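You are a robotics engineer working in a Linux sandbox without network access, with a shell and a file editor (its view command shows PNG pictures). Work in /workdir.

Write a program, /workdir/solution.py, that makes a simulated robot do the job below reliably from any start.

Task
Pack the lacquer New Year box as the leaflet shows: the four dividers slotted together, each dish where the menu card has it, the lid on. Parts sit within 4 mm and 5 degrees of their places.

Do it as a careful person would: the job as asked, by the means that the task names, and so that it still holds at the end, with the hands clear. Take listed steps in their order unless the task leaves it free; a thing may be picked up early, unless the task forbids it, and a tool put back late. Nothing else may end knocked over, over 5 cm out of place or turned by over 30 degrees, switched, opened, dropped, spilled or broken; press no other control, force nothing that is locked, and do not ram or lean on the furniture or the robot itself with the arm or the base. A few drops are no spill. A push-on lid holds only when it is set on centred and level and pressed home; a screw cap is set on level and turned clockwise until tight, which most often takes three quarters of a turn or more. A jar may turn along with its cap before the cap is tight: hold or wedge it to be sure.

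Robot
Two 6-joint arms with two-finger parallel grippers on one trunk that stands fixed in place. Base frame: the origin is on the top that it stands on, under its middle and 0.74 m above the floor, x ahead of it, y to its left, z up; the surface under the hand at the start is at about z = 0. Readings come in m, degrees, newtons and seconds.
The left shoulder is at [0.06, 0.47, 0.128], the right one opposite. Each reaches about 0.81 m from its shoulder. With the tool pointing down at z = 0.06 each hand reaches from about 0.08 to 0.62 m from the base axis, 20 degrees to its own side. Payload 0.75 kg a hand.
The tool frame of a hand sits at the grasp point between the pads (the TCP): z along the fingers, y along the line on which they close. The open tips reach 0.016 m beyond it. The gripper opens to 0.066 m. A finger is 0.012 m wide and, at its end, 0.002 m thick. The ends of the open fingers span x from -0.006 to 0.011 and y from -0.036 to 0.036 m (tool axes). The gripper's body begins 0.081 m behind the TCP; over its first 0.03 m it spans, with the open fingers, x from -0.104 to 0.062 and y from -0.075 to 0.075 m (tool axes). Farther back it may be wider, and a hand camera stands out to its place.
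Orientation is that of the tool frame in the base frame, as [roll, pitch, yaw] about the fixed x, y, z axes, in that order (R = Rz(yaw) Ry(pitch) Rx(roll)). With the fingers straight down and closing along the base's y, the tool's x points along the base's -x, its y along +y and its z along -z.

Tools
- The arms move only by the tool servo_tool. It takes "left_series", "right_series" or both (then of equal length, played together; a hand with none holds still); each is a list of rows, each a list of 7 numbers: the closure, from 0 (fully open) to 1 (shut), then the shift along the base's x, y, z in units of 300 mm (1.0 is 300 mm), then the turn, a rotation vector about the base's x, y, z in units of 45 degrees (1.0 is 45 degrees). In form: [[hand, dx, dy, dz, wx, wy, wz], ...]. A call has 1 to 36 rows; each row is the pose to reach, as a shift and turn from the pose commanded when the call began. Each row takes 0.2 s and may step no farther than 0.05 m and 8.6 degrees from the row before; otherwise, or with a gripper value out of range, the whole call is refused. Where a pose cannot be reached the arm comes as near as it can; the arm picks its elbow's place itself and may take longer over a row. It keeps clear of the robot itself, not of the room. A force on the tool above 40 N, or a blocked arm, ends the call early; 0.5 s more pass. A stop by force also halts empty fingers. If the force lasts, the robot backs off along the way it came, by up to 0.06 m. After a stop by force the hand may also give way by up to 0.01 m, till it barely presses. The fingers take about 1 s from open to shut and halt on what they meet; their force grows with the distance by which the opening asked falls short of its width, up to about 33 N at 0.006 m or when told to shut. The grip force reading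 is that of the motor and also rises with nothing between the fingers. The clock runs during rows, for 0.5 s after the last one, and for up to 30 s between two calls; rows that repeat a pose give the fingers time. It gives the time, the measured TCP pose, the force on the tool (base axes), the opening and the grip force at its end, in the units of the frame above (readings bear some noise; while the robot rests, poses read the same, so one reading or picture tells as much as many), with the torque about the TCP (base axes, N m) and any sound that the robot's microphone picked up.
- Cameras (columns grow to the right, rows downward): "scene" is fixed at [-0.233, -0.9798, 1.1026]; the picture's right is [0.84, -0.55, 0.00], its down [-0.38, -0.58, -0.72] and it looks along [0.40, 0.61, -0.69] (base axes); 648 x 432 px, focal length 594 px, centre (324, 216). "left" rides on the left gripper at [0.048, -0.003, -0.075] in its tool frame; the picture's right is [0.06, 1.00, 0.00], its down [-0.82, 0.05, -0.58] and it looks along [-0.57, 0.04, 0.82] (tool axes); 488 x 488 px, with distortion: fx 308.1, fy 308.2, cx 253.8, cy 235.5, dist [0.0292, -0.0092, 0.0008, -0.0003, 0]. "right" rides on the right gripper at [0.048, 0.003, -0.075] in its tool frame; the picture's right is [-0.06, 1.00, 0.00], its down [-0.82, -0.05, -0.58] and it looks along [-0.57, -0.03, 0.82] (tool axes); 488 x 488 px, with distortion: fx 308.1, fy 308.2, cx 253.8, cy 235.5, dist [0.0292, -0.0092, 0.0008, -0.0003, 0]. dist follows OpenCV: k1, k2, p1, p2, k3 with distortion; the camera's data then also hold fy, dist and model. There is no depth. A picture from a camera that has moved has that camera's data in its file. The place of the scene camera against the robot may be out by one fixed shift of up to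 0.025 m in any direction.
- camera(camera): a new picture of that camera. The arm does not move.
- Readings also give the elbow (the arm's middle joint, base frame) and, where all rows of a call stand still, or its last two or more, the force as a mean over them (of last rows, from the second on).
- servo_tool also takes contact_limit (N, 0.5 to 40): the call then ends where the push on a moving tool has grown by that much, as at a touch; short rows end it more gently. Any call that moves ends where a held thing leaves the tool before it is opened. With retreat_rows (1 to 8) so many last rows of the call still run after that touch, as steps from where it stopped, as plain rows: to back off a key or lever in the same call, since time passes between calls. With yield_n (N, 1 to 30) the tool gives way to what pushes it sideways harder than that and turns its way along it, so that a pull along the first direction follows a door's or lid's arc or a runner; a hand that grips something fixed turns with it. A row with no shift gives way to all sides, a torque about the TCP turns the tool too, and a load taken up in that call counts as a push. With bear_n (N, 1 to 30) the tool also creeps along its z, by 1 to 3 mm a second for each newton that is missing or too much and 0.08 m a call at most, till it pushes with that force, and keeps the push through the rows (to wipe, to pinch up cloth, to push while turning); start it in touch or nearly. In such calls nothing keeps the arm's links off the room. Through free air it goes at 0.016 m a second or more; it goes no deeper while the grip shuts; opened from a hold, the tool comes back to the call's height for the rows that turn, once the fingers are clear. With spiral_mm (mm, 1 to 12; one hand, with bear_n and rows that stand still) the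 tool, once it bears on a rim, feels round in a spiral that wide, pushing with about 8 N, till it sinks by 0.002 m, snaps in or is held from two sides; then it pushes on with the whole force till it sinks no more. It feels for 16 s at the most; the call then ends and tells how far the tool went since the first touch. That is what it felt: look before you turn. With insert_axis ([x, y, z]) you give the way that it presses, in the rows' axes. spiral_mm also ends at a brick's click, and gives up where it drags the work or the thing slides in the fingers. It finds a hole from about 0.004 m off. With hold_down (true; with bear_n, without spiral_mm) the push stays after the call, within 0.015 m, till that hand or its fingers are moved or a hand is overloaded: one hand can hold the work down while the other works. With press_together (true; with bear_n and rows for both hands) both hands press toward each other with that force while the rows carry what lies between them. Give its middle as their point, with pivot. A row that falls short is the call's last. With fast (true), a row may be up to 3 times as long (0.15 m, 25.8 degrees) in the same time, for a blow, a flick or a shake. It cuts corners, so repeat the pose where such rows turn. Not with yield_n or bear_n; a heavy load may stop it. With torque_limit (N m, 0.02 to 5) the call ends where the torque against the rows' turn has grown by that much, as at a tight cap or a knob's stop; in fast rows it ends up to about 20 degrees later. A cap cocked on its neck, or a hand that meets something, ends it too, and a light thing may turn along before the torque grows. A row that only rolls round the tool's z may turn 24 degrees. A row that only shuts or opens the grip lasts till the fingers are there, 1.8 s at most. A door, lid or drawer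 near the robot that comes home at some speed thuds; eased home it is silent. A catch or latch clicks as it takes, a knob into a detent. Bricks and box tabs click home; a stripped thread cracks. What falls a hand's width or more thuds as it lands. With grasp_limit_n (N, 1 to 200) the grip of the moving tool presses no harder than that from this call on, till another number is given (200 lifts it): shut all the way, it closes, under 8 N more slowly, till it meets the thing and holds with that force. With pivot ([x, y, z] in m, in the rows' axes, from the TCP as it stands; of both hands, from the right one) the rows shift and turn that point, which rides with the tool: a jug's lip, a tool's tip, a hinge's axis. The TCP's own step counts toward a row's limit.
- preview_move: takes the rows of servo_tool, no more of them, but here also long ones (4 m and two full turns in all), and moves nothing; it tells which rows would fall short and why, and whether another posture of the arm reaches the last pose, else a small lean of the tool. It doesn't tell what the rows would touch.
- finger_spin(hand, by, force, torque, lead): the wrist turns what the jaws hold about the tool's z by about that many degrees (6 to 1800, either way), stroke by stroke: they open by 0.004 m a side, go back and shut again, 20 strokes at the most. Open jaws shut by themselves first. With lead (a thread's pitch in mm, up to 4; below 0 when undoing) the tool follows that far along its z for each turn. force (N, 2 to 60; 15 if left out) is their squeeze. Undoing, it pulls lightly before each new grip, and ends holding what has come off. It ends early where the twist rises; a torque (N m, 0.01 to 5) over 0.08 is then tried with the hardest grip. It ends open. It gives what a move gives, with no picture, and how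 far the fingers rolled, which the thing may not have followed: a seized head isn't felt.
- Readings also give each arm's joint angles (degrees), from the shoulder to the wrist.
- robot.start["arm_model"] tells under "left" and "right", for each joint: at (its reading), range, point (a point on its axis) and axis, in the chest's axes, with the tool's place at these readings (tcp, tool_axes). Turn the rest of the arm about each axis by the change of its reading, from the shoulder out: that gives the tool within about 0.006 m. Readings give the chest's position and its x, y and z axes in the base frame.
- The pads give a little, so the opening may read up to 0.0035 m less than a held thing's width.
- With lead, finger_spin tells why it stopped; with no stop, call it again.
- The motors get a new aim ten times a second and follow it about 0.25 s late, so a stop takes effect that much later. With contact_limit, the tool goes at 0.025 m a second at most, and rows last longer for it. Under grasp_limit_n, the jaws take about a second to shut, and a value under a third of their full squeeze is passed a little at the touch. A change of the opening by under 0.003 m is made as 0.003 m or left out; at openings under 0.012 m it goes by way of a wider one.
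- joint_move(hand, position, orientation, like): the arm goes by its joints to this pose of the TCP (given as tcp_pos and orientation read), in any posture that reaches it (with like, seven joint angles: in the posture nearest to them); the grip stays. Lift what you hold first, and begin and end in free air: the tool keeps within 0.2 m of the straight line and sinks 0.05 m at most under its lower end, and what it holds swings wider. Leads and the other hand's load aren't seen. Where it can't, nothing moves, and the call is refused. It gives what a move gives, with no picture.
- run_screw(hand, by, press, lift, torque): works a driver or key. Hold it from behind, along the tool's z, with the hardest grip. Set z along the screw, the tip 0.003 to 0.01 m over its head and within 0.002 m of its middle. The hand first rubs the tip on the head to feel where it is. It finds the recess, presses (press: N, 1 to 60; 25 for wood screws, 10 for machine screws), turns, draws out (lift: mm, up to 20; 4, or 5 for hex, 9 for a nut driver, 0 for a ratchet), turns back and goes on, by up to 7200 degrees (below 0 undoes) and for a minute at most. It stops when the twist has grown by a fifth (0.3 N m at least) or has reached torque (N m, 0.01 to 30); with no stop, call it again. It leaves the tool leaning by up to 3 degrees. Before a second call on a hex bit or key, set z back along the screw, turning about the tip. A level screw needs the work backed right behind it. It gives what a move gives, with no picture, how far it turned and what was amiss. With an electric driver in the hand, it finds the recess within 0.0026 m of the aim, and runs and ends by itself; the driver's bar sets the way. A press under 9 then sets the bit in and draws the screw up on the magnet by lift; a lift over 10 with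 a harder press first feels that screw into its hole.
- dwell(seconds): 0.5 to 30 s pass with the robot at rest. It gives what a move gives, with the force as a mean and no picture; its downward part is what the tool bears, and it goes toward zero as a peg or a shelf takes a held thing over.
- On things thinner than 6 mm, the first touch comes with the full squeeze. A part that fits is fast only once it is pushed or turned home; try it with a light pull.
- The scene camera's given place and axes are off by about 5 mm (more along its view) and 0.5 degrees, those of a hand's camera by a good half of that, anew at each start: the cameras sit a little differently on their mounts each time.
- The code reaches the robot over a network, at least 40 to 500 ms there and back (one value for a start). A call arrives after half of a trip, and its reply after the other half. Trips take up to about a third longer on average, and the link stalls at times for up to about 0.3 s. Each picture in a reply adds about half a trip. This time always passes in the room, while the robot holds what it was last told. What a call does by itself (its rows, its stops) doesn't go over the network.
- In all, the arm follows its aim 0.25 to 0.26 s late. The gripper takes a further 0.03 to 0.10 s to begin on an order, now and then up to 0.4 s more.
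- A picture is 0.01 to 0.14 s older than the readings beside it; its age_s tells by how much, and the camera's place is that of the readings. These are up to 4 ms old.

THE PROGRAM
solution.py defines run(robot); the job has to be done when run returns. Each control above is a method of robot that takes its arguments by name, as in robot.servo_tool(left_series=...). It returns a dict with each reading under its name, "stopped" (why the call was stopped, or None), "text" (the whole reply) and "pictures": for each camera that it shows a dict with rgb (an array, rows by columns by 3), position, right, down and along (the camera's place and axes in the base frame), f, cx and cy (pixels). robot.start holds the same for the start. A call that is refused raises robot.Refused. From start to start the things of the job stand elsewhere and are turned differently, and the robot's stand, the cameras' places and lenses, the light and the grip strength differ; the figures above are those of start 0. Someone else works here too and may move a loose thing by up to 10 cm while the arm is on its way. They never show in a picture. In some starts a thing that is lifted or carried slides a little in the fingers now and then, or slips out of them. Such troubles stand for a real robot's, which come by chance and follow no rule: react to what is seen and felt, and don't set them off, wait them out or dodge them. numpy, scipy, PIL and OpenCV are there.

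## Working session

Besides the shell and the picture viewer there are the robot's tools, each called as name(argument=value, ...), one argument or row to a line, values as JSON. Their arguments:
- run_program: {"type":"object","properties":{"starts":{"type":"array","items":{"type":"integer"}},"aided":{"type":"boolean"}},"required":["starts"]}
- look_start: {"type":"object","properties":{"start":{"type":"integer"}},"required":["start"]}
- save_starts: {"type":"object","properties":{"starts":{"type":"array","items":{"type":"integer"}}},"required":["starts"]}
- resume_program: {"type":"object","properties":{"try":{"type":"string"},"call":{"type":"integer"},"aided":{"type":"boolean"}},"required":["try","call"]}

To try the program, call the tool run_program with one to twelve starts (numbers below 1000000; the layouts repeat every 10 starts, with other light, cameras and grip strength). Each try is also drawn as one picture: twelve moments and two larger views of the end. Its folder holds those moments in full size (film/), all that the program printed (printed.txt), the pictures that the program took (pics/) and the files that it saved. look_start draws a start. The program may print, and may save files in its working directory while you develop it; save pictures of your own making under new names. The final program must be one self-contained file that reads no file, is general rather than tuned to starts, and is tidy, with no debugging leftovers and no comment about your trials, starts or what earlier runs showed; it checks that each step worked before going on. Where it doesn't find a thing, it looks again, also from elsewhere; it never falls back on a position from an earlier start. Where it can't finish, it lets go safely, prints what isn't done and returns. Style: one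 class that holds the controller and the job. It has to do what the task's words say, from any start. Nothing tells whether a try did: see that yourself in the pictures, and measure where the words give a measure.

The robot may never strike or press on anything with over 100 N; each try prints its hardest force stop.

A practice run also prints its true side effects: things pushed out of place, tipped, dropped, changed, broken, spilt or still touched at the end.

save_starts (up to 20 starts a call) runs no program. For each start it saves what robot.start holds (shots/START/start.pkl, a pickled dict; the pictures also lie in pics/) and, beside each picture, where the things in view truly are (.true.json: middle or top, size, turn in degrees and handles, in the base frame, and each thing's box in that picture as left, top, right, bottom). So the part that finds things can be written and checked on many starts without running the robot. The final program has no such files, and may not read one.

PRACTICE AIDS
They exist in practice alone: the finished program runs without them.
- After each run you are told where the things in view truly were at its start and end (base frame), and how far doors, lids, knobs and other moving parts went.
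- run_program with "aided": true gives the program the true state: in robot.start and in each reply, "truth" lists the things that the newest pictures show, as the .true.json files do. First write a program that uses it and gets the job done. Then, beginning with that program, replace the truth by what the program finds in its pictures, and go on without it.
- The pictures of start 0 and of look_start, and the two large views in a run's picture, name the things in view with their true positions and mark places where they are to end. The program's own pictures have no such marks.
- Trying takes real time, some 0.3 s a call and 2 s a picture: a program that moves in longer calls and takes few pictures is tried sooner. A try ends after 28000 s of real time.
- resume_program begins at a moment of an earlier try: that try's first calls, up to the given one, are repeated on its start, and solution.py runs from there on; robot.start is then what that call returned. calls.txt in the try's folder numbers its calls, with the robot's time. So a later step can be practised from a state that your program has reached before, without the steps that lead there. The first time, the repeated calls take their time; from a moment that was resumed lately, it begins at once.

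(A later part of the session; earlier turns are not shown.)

```bash
cd /workdir; ls; cat build.sh; cat solution.py; cat spy.py; cat src/a_geom.py
```

```text
__pycache__
an1.py
an10.py
an11.py
an12.py
an13.py
an14.py
an15.py
an16.py
an17.py
an18.py
an19.py
an2.py
an20.py
an3.py
an4.py
an5.py
an6.py
an7.py
an8.py
an9.py
build.sh
core.py
dev0.py
dv.py
kin.py
main.py
mont.py
pics
runs
see.py
shots
solution.py
spy.py
src
start0
v
vis.py
zoom.py
cat /workdir/src/[a-z]_*.py > /workdir/main.py
import sys; sys.path.insert(0,'/workdir')
from spy import *
def job(s):
    s.park(s.left); print(s.survey_right(),cal(s.right)); s.survey_menu(); print(s.menu); s.mark('survey')
    slots=dict(RACK)
    for k,seat in enumerate(SEATS):
        held=s.take_divider(slots); slots.pop(next(iter(slots))); s.look(s.right); show_truth(s,'divider')
        s.set_divider(held,flat(*seat))
        v=s.inspect(s.right,s.box[:2,3],(heading(s.box)+45,5,0,.24)); b=s.box; s.track(v,'box'); print('box moved',untwist(inverse(b)@s.box)*U); show_truth(s,'divider'); s.mark('div%d'%k)
def run(robot):
    sys.stdout=open('out.txt','w',buffering=1); s=Dev(robot)
    try: job(s)
    finally: s.save()
import os,sys,pickle,time; sys.path.insert(0,'/workdir')
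import main
from main import *
np.set_printoptions(precision=2,suppress=True,linewidth=200)
U=np.r_[[1e3]*3,[57.3]*3]
class Spy:
    def __init__(s,robot,n=0): s.r=robot; s.start=robot.start; s.n=n; s.log=[]; s.truth={t['name']:t for t in robot.start.get('truth') or []}; s.Refused=robot.Refused; s.t=0; s.seen=[]
    def __getattr__(s,k):
        def f(**kw):
            o=getattr(s.r,k)(**kw); s.n+=1; s.t=o.get('time',s.t)
            s.log.append((s.n,k,kw,{a:b for a,b in o.items() if a!='pictures'}))
            if o.get('truth'): s.seen=o['truth']
            for t in o.get('truth') or []: s.truth[t['name']]=t
            if k!='camera':
                odd=[l for l in o['text'].split('\n') if l and not l.startswith(('left_','right_','time','chest','left joints','right joints','truth'))]
                if odd or o['stopped']: print('NOTE',s.n,o['stopped'],odd)
            return o
        return f
class Dev(Packer):
    def __init__(s,robot,resume=None):
        if resume:
            n,d=pickle.load(open(resume,'rb')); s.__dict__.update(d); s.robot=Spy(robot,n)
        else:
            s.shots=[]; super().__init__(Spy(robot)); s.shots=[]
    def look(s,arm):
        o=s.robot.camera(camera=arm.name); p=o['pictures'][arm.name]
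        s.shots.append(dict(n=s.robot.n,hand=arm.name,pic={k:v for k,v in p.items() if k!='rgb'},q=arm.q.copy(),width=arm.width,errors=arm.errors.copy(),cal=arm.calibrated,truth=o.get('truth')))
        f=s.shots[-1]['file']=os.path.abspath('s%03d_%s.png'%(s.robot.n,arm.name[0])); cv2.imwrite(f,np.asarray(p['rgb'])[:,:,::-1])
        return make_view(p,arm)
    def note(s,*w): print(s.robot.n,*[round(float(x),4) if isinstance(x,(float,np.floating)) else x for x in w])
    def mark(s,name):
        pickle.dump((s.robot.n,{k:v for k,v in s.__dict__.items() if k!='robot'}),open('ck_%s.pkl'%name,'wb')); print('MARK',name,s.robot.n,'t=%.0f'%s.robot.t)
    def save(s):
        pickle.dump(dict(shots=s.shots,arms=s.arms,log=s.robot.log,state={k:v for k,v in s.__dict__.items() if k not in('robot','shots')}),open('log.pkl','wb'))

def cal(a): return 'dq %s mount %s base %s'%(np.degrees(a.offsets),a.errors[6:12]*U,a.errors[12:]*U)
def show_truth(s,*keys):
    B=s.robot.truth.get('lacquer box')
    for t in s.robot.seen:
        if any(k in t['name'] for k in keys):
            T=inverse(flat(*B['centre'][:2],0,B['yaw']+90))@flat(*t['centre'],t['yaw']+90); print('   TRUE',t['name'],T[:3,3]*1e3,round(heading(T)),'tilt',t['tilt'],t['foot_top_z'])
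    print('   TRUE box',B['centre'],B['yaw'])
"""Packs the lacquer New Year box: four dividers, nine dishes as on the menu card, the lid.

The arms' readings are some degrees off, so each arm first calibrates itself on its own pictures
of the box and the lid. Every part is then measured from close by before it is gripped or set down.
"""
from types import SimpleNamespace as Record

import cv2
import numpy as np
from scipy.optimize import linear_sum_assignment
from scipy.spatial.transform import Rotation

HANDS = ("left", "right")
JOINTS = [0, 1, 3, 4, 5, 6]
OPEN = 0.066
ROW_UNITS = np.array([0.3] * 3 + [np.pi / 4] * 3)
MOUNTS = {"left": [0.048, -0.003, -0.075, -0.48941, -0.46269, 1.45936],
          "right": [0.048, 0.003, -0.075, -0.46869, -0.49862, 1.57512]}
ERROR_SPREAD = np.r_[np.radians([1, 1, 1, 4, 4, 4]), 0.002, 0.002, 0.004, [0.005] * 3, [0.006] * 3, [0.008] * 3]
# Outline of a finger as its own camera sees it: tool axes, y counted from the pad.
FINGER = np.array([[9.4, -0.1, 14.6], [0.3, -0.2, 15.4], [-27.8, 7.4, -62.5], [-27.8, 97.4, -62.5],
                   [18.4, 80.6, -29.5], [18.4, 20.6, -29.5], [9.2, 1.3, 16.9]]) * 1e-3

BOX_HALF, BOX_INNER, BOX_TOP, BOX_STRIPE, BOX_FLOOR = 0.106, 0.1006, 0.052, 0.043, 0.004
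LID_LINE, LID_TOP = 0.0955, 0.0138
DISH_RADIUS, DISH_INNER, DISH_RIM = 0.023, 0.020, 0.034
DIVIDER = np.array([0.004, 0.199, 0.024])
SLOT, CELL, RACK_FLOOR = 0.0334, 0.0672, 0.005
RACK = {-0.045: "gold", -0.015: "gold", 0.015: "black", 0.045: "black"}
SEATS = [(SLOT, 0, BOX_FLOOR, 0), (-SLOT, 0, BOX_FLOOR, 0), (0, SLOT, BOX_FLOOR, 90), (0, -SLOT, BOX_FLOOR, 90)]
PLANAR = [0.003, 0.003, 0.0004, 0.002, 0.002, 0.02]
OUTWARD = np.array([[0, 1, 0], [-1, 0, 0], [0, -1, 0], [1, 0, 0]])
# A dish from above: the colours of its rim, of the shaded ring inside that, and of the food.
DISHES = {
    "bean": [197, 195, 189, 85, 85, 79, 59, 58, 55],
    "chestnut": [127, 141, 180, 71, 68, 82, 198, 177, 87],
    "fish cake": [125, 174, 114, 58, 80, 46, 197, 155, 159],
    "kelp": [212, 196, 93, 106, 93, 36, 108, 109, 80],
    "lotus root": [219, 166, 113, 193, 160, 133, 220, 206, 176],
    "omelette": [154, 121, 158, 112, 92, 65, 237, 218, 136],
    "pea": [204, 172, 172, 103, 90, 61, 116, 156, 66],
    "prawn": [96, 140, 130, 70, 89, 73, 145, 155, 129],
    "roe": [188, 184, 178, 126, 72, 54, 168, 73, 48],
}
# Its disc on the menu card: the colours of the ring and of the spot, in percent of the card's.
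DISCS = {
    "bean": [108, 110, 114, 26, 25, 28],
    "chestnut": [29, 40, 78, 101, 77, 27],
    "fish cake": [33, 64, 40, 108, 58, 80],
    "kelp": [112, 101, 35, 31, 34, 30],
    "lotus root": [103, 58, 31, 109, 109, 100],
    "omelette": [51, 38, 73, 109, 97, 42],
    "pea": [109, 75, 92, 51, 80, 36],
    "prawn": [29, 78, 86, 110, 57, 39],
    "roe": [72, 79, 84, 114, 46, 32],
}


class Trouble(Exception):
    """A step that could not be done."""


# ---------------------------------------------------------------- poses and kinematics

def pose(rotation, position):
    T = np.eye(4)
    T[:3, :3], T[:3, 3] = rotation, position
    return T


def twist(x):
    return pose(cv2.Rodrigues(np.array(x[3:6], float))[0], x[:3])


def untwist(T):
    return np.r_[T[:3, 3], cv2.Rodrigues(T[:3, :3].copy())[0].ravel()]


def inverse(T):
    return pose(T[:3, :3].T, -T[:3, :3].T @ T[:3, 3])


def apply(T, points):
    return np.asarray(points) @ T[:3, :3].T + T[:3, 3]


def flat(x=0.0, y=0.0, z=0.0, yaw=0.0):
    return twist([x, y, z, 0, 0, np.radians(yaw)])


def heading(T):
    return np.degrees(np.arctan2(-T[0, 1], T[1, 1]))


def level(T, z=0.0):
    return flat(T[0, 3], T[1, 3], z, heading(T))


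def hand_pose(position, yaw=0.0, pitch=0.0, roll=0.0):
    """Fingers down; at yaw 0 they close along y and the camera looks ahead."""
    turn = Rotation.from_euler("ZYX", [yaw, pitch, roll], degrees=True).as_matrix()
    return pose(turn @ np.diag([-1.0, 1.0, -1.0]), position)


def gap(A, B):
    """Shift and rotation vector from A to B in base axes."""
    return np.r_[B[:3, 3] - A[:3, 3], Rotation.from_matrix(B[:3, :3] @ A[:3, :3].T).as_rotvec()]


def make_arm(start, name):
    model, chest = start["arm_model"][name], np.array(start["chest position"])
    axes = np.array(model["axis"], float)[JOINTS]
    axes /= np.linalg.norm(axes, axis=1)[:, None]
    points = np.array(model["point"])[JOINTS] + chest
    screws = np.zeros((6, 4, 4))
    for screw, axis, point in zip(screws, axes, points):
        screw[:3, :3], screw[:3, 3] = np.cross(np.eye(3), axis), -np.cross(axis, point)
    tool = pose(Rotation.from_matrix(np.array(model["tool_axes"]).T).as_matrix(), np.array(model["tcp"]) + chest)
    arm = Record(
        name=name, home=np.radians(model["at"])[JOINTS], limits=np.radians(model["range"])[JOINTS],
        axes=axes, points=points, screws=screws, tool=tool, closure=0.0,
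        errors=np.zeros(18), calibrated=False,
        lag=np.r_[0, 0, 0.008, np.zeros(9), np.radians([0, -0.85, -0.3, -0.8, -0.4, 0]),
                  np.radians([0.13, 0.95, 0.45, 0.12, 0.2, 0.15])],
        lag_cov=np.diag(np.r_[[0.003] * 3, np.radians([1.0] * 3 + [0.1] * 6 + [0.3] * 6),
                              np.radians([0.05, 0.2, 0.12, 0.05, 0.06, 0.06])] ** 2))
    arm.offsets, arm.mount, arm.base = arm_errors(arm, arm.errors)
    return arm


def arm_errors(arm, x):
    """Joint offsets, camera mount and the stand's misplacement, from their 18 numbers."""
    foot = flat(*arm.points[0, :2])
    return x[:6], twist(x[6:12]) @ twist(MOUNTS[arm.name]), foot @ twist(x[12:18]) @ inverse(foot)


def chain(arm, q):
    """Tool pose, joint axes and points on them, for one or many postures."""
    angle = (np.asarray(q) - arm.home)[..., None, None]
    steps = np.eye(4) + np.sin(angle) * arm.screws + (1 - np.cos(angle)) * (arm.screws @ arm.screws)
    frames = [steps[..., 0, :, :]]
    for joint in range(1, 6):
        frames.append(frames[-1] @ steps[..., joint, :, :])
    frames = np.stack(frames, -3)
    axes = (frames[..., :3, :3] @ arm.axes[..., None])[..., 0]
    points = (frames[..., :3, :3] @ arm.points[..., None])[..., 0] + frames[..., :3, 3]
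    return frames[..., 5, :, :] @ arm.tool, axes, points


def jacobian(T, axes, points):
    return np.vstack([np.cross(axes, T[:3, 3] - points).T, axes.T])


def tool_pose(arm, q=None):
    return arm.base @ chain(arm, (arm.q if q is None else q) + arm.offsets)[0]


def posture(arm, goal, seed):
    """Joint readings at which the tool truly is at goal, or None."""
    q, goal = seed.copy(), inverse(arm.base) @ goal
    for _ in range(40):
        state = chain(arm, q + arm.offsets)
        miss = gap(state[0], goal)
        if abs(miss).max() < 1e-6:
            return q
        J = jacobian(*state)
        step = np.linalg.solve(J.T @ J + 1e-6 * np.eye(6), J.T @ miss)
        q += step * min(1, 0.4 / abs(step).max())
    return None


def reach(arm, goal, margin=3.0):
    """A posture for goal that keeps clear of the joints' limits and of the stretched elbow, or None."""
    for seed in (arm.q, arm.home):
        q = posture(arm, goal, seed)
        if q is not None:
            q[5] = (q[5] + np.pi) % (2 * np.pi) - np.pi
            room = np.degrees(np.minimum(q - arm.limits[:, 0], arm.limits[:, 1] - q))
            if room.min() > margin and np.degrees(q[2]) > 15 + 2 * margin:
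                return q
    return None


def lag_matrix(arm, q):
    """How the command leads the joints: by a fixed offset of the tool, a drift and gravity's pull."""
    T, axes, points = chain(arm, q)
    lever = (np.cross((points[4] + T[:3, 3]) / 2 - points, [0, 0, -1.0]) * axes).sum(1) / 0.3
    frame = np.eye(6)
    frame[3:, 3:] = T[:3, :3]
    return np.hstack([-np.linalg.solve(jacobian(T, axes, points), frame), np.eye(6), np.diag(lever)])
```

```bash
cd /workdir; cat src/b_vision.py
```

```text
# ---------------------------------------------------------------- pictures

def make_view(picture, arm):
    """A hand camera's picture with its lens, its pose and the part that the fingers leave free."""
    rgb = cv2.GaussianBlur(np.asarray(picture["rgb"], np.float32), (0, 0), 0.6)
    red, green, blue = rgb.transpose(2, 0, 1)
    view = Record(
        rgb=rgb, red=red - (green + blue) / 2, redness=(red - np.maximum(green, blue)) / (red + 25),
        yellow=np.minimum(red, green) - blue,
        focal=np.array([picture["f"], picture.get("fy", picture["f"])]),
        centre=np.array([picture["cx"], picture["cy"]]), lens=picture.get("dist", np.zeros(5)),
        q=arm.q.copy(), tool=tool_pose(arm), T=tool_pose(arm) @ arm.mount, free=np.ones(red.shape, np.uint8))
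    for side in (1, -1):
        outline = apply(inverse(arm.mount), (FINGER + [0, arm.width / 2, 0]) * [1, side, 1])
        cv2.fillPoly(view.free, [project(view, outline).round().astype(np.int32)], 0)
    view.free = cv2.erode(view.free, np.ones((9, 9) if arm.calibrated else (25, 25), np.uint8))
    return view


def project(view, points):
    depth = np.maximum(points[..., 2], 1e-3)
    x, y = points[..., 0] / depth, points[..., 1] / depth
    r2 = np.minimum(x * x + y * y, 2.0)
    k1, k2, p1, p2, k3 = view.lens
    scale = 1 + r2 * (k1 + r2 * (k2 + r2 * k3))
    bent = [x * scale + 2 * p1 * x * y + p2 * (r2 + 2 * x * x), y * scale + p1 * (r2 + 2 * y * y) + 2 * p2 * x * y]
    return np.stack(bent, -1) * view.focal + view.centre


def sample(image, pixels):
    pixels = np.clip(pixels, -1e4, 1e4).astype(np.float32)
    return cv2.remap(image, pixels[..., 0], pixels[..., 1], cv2.INTER_CUBIC, borderMode=cv2.BORDER_REPLICATE)


def is_free(view, pixels):
    rows, columns = view.free.shape
    u, v = np.moveaxis(np.round(np.clip(pixels, -1e4, 1e4)).astype(int), -1, 0)
    inside = (u >= 2) & (u < columns - 2) & (v >= 2) & (v < rows - 2)
    return inside & (view.free[np.clip(v, 0, rows - 1), np.clip(u, 0, columns - 1)] > 0)


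def lookup(view, image, points):
    """The image's values at a grid of base-frame points, and which of them are in sight."""
    local = apply(inverse(view.T), points)
    pixels = project(view, local)
    return sample(image, pixels), is_free(view, pixels) & (local[..., 2] > 0.02)


def grid(half, cell):
    axis = np.arange(-round(half / cell), round(half / cell) + 1) * cell
    return np.stack([*np.meshgrid(axis, axis, indexing="ij"), np.zeros((len(axis),) * 2)], -1)


def best_match(score, places, cell, half, template, yaws, border):
    """The level pose at which template(x, y) fits the overhead map best, and how well."""
    best, inner = (-np.inf, None), (slice(round(border / cell), -round(border / cell)),) * 2
    for yaw in yaws:
        x, y, _ = np.moveaxis(apply(flat(yaw=-yaw), grid(half, cell)), -1, 0)
        weights = template(x, y).astype(np.float32)
        match = cv2.filter2D(score.astype(np.float32), -1, weights, borderType=cv2.BORDER_CONSTANT)[inner]
        index = np.unravel_index(match.argmax(), match.shape)
        if match[index] / abs(weights).sum() > best[0]:
            best = (match[index] / abs(weights).sum(), flat(*places[inner][index][:2], 0, yaw))
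    return best


def edge(points, tangents, image, kind, least, sigma):
    """Model points on an edge: kind is +1 or -1 for a step, 0 for any colour step, 2 for a thin line."""
    return Record(points=points, tangents=tangents, image=image, kind=kind, least=least, sigma=sigma)


def segment(a, b, count):
    a, b = np.array(a, float), np.array(b, float)
    along = (np.arange(count) + 0.5)[:, None] / count
    return a + along * (b - a), np.tile((b - a) / np.linalg.norm(b - a), (count, 1))


def square(half, z, cut=0.004):
    """The four sides of a square, in the order of OUTWARD."""
    return [segment(out * half + np.cross(out, [0, 0, half - cut]) + [0, 0, z],
                    out * half - np.cross(out, [0, 0, half - cut]) + [0, 0, z], 30) for out in OUTWARD]


def trace(view, line, T, span):
    """Searches across a model edge, span pixels either way, for its place in the picture."""
    local = apply(T, line.points)
    pixels = project(view, local)
    along = project(view, local + 1e-3 * line.tangents @ T[:3, :3].T) - pixels
    normals = along[:, ::-1] * [1, -1] / (np.linalg.norm(along, axis=1)[:, None] + 1e-12)
    steps = np.arange(-span - 3, span + 3.1, 0.5)
    probes = pixels[:, None] + normals[:, None] * steps[:, None]
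    profile, free = sample(line.image, probes), is_free(view, probes)
    free, steps = free[:, 10:] & free[:, :-10], steps[5:-5]
    if line.kind == 2:
        strength = (profile[:, 5:-5] + (profile[:, 4:-6] + profile[:, 6:-4]) / 2
                    - profile[:, 10:] - profile[:, :-10]) / 2
    else:
        strength = profile[:, 7:-3] - profile[:, 3:-7]
        strength = strength * line.kind if line.kind else np.linalg.norm(strength, axis=2)
    strength = strength * free
    peak = np.clip((strength * (1 - 0.3 * (steps / span) ** 2)).argmax(1), 1, len(steps) - 2)
    index = np.arange(len(peak))
    before, top, after = (strength[index, peak + k] for k in (-1, 0, 1))
    offset = steps[peak] + 0.25 * np.clip((before - after) / np.minimum(before - 2 * top + after, -1e-6), -2, 2)
    visible = (local[:, 2] > 0.02) & free[:, len(steps) // 2]
    found = visible & (top > line.least) & (top >= np.maximum(before, after))
    return pixels + normals * offset[:, None], normals, found & free[index, peak - 1] & free[index, peak + 1], visible


def fit(view, guess, model, spread, spans):
    """Fits a model's edges to the picture; spread says how far the pose may leave the guess."""
    start, x, spread = inverse(view.T) @ guess, np.zeros(6), np.array(spread, float)
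    for span in spans:
        T, parts, visible = start @ twist(x), [], 0
        for line in model(view, inverse(T)[:3, 3], span):
            pixels, normals, found, shown = trace(view, line, T, span)
            count, visible = found.sum(), visible + shown.sum()
            parts.append((line.points[found], normals[found], pixels[found],
                          np.full(count, 1 / (line.sigma * np.sqrt(1 + count / 2.5))),
                          np.full(count, max(1.5 * line.sigma, 0.4, span / 4))))
        if sum(len(part[0]) for part in parts) < 6:
            return Record(pose=guess, count=0, share=0.0)
        points, normals, pixels, weights, slack = (np.concatenate(column) for column in zip(*parts))
        for _ in range(4):
            T = start @ twist(x)
            misses = [((project(view, apply(T @ twist(d), points)) - pixels) * normals).sum(1)
                      for d in np.eye(7, 6, -1) * 1e-6]
            miss = misses[0]
            weight = weights / np.sqrt(1 + (miss / slack) ** 2) ** (1.5 if span < 4 else 1)
            A = (np.array(misses[1:]) - miss).T / 1e-6 * weight[:, None]
            x = x - np.linalg.solve(A.T @ A + np.diag(spread ** -2.0), A.T @ (miss * weight) + x / spread ** 2)
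    good = abs(miss) < 2 * slack
    basis, root = np.linalg.qr(A)
    return Record(pose=view.T @ start @ twist(x), count=int(good.sum()), share=good.sum() / max(visible, 1),
                  q=view.q, local=T, root=root, rest=basis.T @ (miss * weight), pixels=pixels[good])


# ---------------------------------------------------------------- the things

def box_edges(view, eye, span):
    if span > 3:
        return [edge(*side, view.redness, 1, 0.2, 0.8) for side in square(BOX_INNER, BOX_TOP)]
    lines = [edge(*side, view.red, 1, 15, 0.4) for side in square(BOX_INNER, BOX_TOP)]
    for out, rim, stripe in zip(OUTWARD, square(BOX_HALF, BOX_TOP), square(BOX_HALF, BOX_STRIPE)):
        if eye @ out < BOX_HALF - 0.002:
            lines.append(edge(*rim, view.rgb, 0, 25, 0.35))
        elif eye @ out - BOX_HALF > 0.35 * (eye[2] - BOX_TOP):
            lines.append(edge(*stripe, view.yellow, 2, 8, 0.4))
    return lines


def lid_edges(view, eye, span):
    return [edge(*side, view.yellow, 2, 4, 0.2) for side in square(LID_LINE, LID_TOP, 0.008)]


def spot_box(view, centre, half):
    """Rough pose of the box: a red square at the height of its rim."""
    places = grid(half, 0.005) + [centre[0], centre[1], BOX_TOP]
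    redness, seen = lookup(view, view.redness, places)

    def template(x, y):
        size = np.maximum(abs(x), abs(y))
        return (size < 0.098) * np.where(size > 0.07, 1.0, 0.3) - 0.7 * ((size > 0.106) & (size < 0.13))

    return best_match(np.clip((redness - 0.2) / 0.1, -1, 1) * seen, places, 0.005, 0.18, template,
                      range(-45, 45, 5), 0.05)


def spot_lid(view, centre, half, z=0.0):
    """Rough pose of the lid: its gold line, with the red knob in the middle."""
    places = grid(half, 0.003) + [centre[0], centre[1], z + LID_TOP]
    ridge = view.yellow - cv2.medianBlur(np.clip(view.yellow + 64, 0, 255).astype(np.uint8), 9) + 64.0
    thin, seen = lookup(view, cv2.dilate(np.clip(ridge / 15 - 0.3, 0, 1), np.ones((5, 5))), places)
    dark = np.clip(1.5 - lookup(view, view.yellow, places)[0] / 15, -1, 1)
    knob = cv2.dilate(cv2.blur(np.float32(lookup(view, view.redness, places + [0, 0, 0.022])[0] > 0.25), (5, 5)),
                      np.ones((7, 7)))
    thin = cv2.GaussianBlur(thin * seen * (cv2.blur(dark, (9, 9)) > -0.3), (0, 0), 1.0)
    best = (0.0, None)
    for yaw in np.arange(-45, 45, 3.0):
        x, y, _ = np.moveaxis(apply(flat(yaw=-yaw), grid(0.145, 0.003)), -1, 0)
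        weights = np.float32(abs(np.maximum(abs(x), abs(y)) - LID_LINE) < 0.003)
        match = cv2.filter2D(thin, -1, weights / weights.sum(), borderType=cv2.BORDER_CONSTANT) * knob
        index = np.unravel_index(match.argmax(), match.shape)
        if match[index] > best[0]:
            best = (match[index], flat(*places[index][:2], z, yaw))
    return best


def dish_edges(view, eye, span):
    """Both edges of the rim, and the outline of the cup's wall where that stands free."""
    angle = np.arctan2(eye[1], eye[0]) + np.linspace(-np.pi, np.pi, 48, endpoint=False)
    out = np.stack([np.cos(angle), np.sin(angle), 0 * angle], 1)
    around = np.cross([0, 0, 1.0], out)
    outline = out @ eye < DISH_RADIUS + 0.1 * eye[2]
    lines = []
    for quarter in np.arange(48).reshape(4, 12):
        lines.append(edge(out[quarter] * DISH_INNER + [0, 0, DISH_RIM], around[quarter], view.rgb, 0, 12, 0.5))
        quarter = quarter[outline[quarter]]
        if len(quarter):
            lines.append(edge(out[quarter] * DISH_RADIUS + [0, 0, DISH_RIM - 0.001], around[quarter],
                              view.rgb, 0, 12, 0.4))
    return lines


def spot_dishes(view, frame, half):
    """Circles of a dish's size around the frame's origin, best first: (score, pose of the dish)."""
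    cell = 0.001
    places = apply(frame, grid(half + 0.026, cell) + [0, 0, DISH_RIM])
    image, seen = lookup(view, np.log(view.rgb + 30), places)
    dx, dy = cv2.Scharr(image, -1, 0, 1) / 32, cv2.Scharr(image, -1, 1, 0) / 32
    tensor = [(dx * dx).sum(2), 2 * (dx * dy).sum(2), (dy * dy).sum(2)]
    scale = cv2.erode(np.uint8(seen), np.ones((3, 3))) / (tensor[0] + tensor[2] + 0.04 ** 2)
    x, y, _ = np.moveaxis(grid(0.026, cell), -1, 0)
    radius = np.hypot(x, y) + 1e-9
    ring = sum(np.exp(-((radius - r) / 0.001) ** 2) for r in (DISH_INNER, DISH_RADIUS))
    shapes = (x * x - y * y) / radius ** 2, 2 * x * y / radius ** 2
    score = sum(cv2.filter2D(np.float32(part * scale), -1, np.float32(shape * ring / ring.sum()))
                for part, shape in zip((tensor[0] - tensor[2], tensor[1]), shapes))[26:-26, 26:-26]
    peaks = np.argwhere((score == cv2.dilate(score, np.ones((41, 41)))) & (score > 0.2))
    return sorted(((score[i, j], pose(frame[:3, :3], places[i + 26, j + 26]) @ flat(z=-DISH_RIM)) for i, j in peaks),
                  key=lambda peak: -peak[0])


def dish_kinds(view, T):
    """How unlike each kind of dish the thing at T looks, or None if too little of it is in sight."""
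    angle = np.linspace(0, 2 * np.pi, 48, endpoint=False)
    zones = ([0.021, 0.022], [0.017, 0.0183, 0.0195], np.sqrt(np.linspace(0.06, 0.94, 8)) * 0.015)
    colours = []
    for radii in zones:
        x, y = np.outer(radii, np.cos(angle)), np.outer(radii, np.sin(angle))
        values, seen = lookup(view, view.rgb, apply(T, np.stack([x, y, 0 * x + DISH_RIM], -1)))
        if seen.mean() < 0.7:
            return None
        colours.append(np.log(np.maximum(values[seen], 0) + 20).mean(0))
    difference = np.array(colours) - np.log(np.reshape(list(DISHES.values()), (-1, 3, 3)) + 20)
    lightness = difference.mean(2, keepdims=True)
    exposure = lightness.mean(1, keepdims=True)
    parts = (difference - lightness) / 0.1, (lightness - exposure) / 0.25, exposure / 0.35
    return np.sqrt(sum((part ** 2).sum((1, 2)) for part in parts))


def read_menu(view, y):
    """The dishes' names, row by row from the card's top left, or None; the card stands about at y."""
    for depth in (0.6, 0.64, 0.56, 0.69):
        down, right, _ = np.moveaxis(grid(0.24, 0.002), -1, 0)
        image, seen = lookup(view, view.rgb, np.stack([depth - 0.45 * down, y - right, 0.1 - 0.89 * down], -1))
        image, radius = np.log(np.maximum(image, 0) + 20), np.linalg.norm(grid(0.024, 0.002), axis=2)

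        def mean(values, low, high):
            kernel = np.float32((radius >= low) & (radius < high))
            return cv2.filter2D(np.float32(values), -1, kernel / kernel.sum())

        ring, card = mean(image, 0.01, 0.0155), mean(image, 0.0205, 0.0245)
        uneven = (mean(image ** 2, 0.01, 0.0155) - ring ** 2).sum(2) + 5 * (1 - mean(seen, 0, 0.0245))
        colours = np.dstack([ring - card, mean(image, 0, 0.005) - card])
        spots = []
        for disc in DISCS.values():
            unlike = ((colours - np.log(np.array(disc) / 100)) ** 2).sum(2) + 3 * uneven
            spots.append([*np.unravel_index(unlike.argmin(), unlike.shape), unlike.min()])
        spots = np.array(spots)
        rows = np.argsort(spots[:, 0]).reshape(3, 3)
        order = np.concatenate([row[np.argsort(spots[row, 1])] for row in rows])
        lattice = np.array([[1, row, column, row * column] for row in range(3) for column in range(3)])
        steps = np.linalg.lstsq(lattice, spots[order, :2], rcond=None)[0]
        if spots[:, 2].max() < 0.5 and abs(lattice @ steps - spots[order, :2]).max() < 3 and steps[1, 0] > 20:
            return [list(DISCS)[k] for k in order]
    return None


def divider_edges(colour):
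    """The model of a divider's top face; the divider stands along y with its foot at the origin."""
    x, y, z = DIVIDER * [0.5, 0.5, 1]

    def model(view, eye, span):
        image = view.rgb[..., 1] if colour == "gold" else -view.rgb[..., 0]
        return [edge(*segment([side * x, side * (end - 1) * y / 2, z], [side * x, side * (end + 1) * y / 2, z], 20),
                     image, 1, 8, 0.4) for side in (1, -1) for end in (1, -1)]

    return model


def lengthwise(view, T, colour, span):
    """How far a divider lies along its length from T, by its ends and a gold one's slots; and how clearly."""
    step = 0.00025
    y = np.arange(-0.11 - span, 0.11 + span, step)
    points = np.stack(np.broadcast_arrays(np.array([-0.001, 0, 0.001])[:, None], y, DIVIDER[2]), -1)
    profile, seen = lookup(view, np.log(view.rgb + 30), apply(T, points))
    profile, seen = profile.mean(0), seen.all(0)
    shifts = np.arange(-span, span, step)

    def mean(centre, width):
        index = np.round((shifts + centre - y[0]) / step).astype(int)[:, None] + np.arange(-width, width + 1)
        return np.where(seen[index].all(1)[:, None], profile[index].mean(1), np.nan)

    score = np.zeros(len(shifts))
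    for end in (DIVIDER[1] / 2, -DIVIDER[1] / 2):
        jump = mean(end + 0.001 * np.sign(end), 4) - mean(end - 0.001 * np.sign(end), 4)
        score += np.nan_to_num(np.sqrt(np.maximum(jump[:, 2] if colour == "gold" else jump.mean(1), 0)))
    for slot in (SLOT, -SLOT) if colour == "gold" else ():
        dip = np.minimum(mean(slot - 0.0065, 6), mean(slot + 0.0065, 6)) - mean(slot, 14)
        score += np.nan_to_num(np.sqrt(np.maximum(dip[:, 1], 0)))
    return shifts[score.argmax()], score.max()


def spot_dividers(view, near, half, yaws, slots, squares):
    """Rough pose of a row of dividers, light or dark against the rack; slots maps their places to their colours."""
    places = grid(half + 0.13, 0.002) + [near[0], near[1], RACK_FLOOR + DIVIDER[2]]
    green, seen = lookup(view, np.log(view.rgb[..., 1] + 20) * 44, places)
    ridge = np.clip((green - cv2.medianBlur(np.uint8(np.clip(green, 0, 255)), 15)) / 10, -1, 1)
    for T in squares:
        seen &= abs(apply(inverse(T), places)[..., :2]).max(-1) > BOX_HALF + 0.012

    def template(x, y):
        gold = abs(y) < 0.065
        black = -1.0 * (abs(y) < 0.1) - 1.0 * (abs(abs(y) - 0.09) < 0.01) + 2.0 * (abs(abs(y) - 0.109) < 0.007)
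        return sum((abs(x - at) < 0.0025) * (gold if colour == "gold" else black) for at, colour in slots.items())

    return best_match(ridge * seen, places, 0.002, 0.13, template, yaws, 0.13)
```

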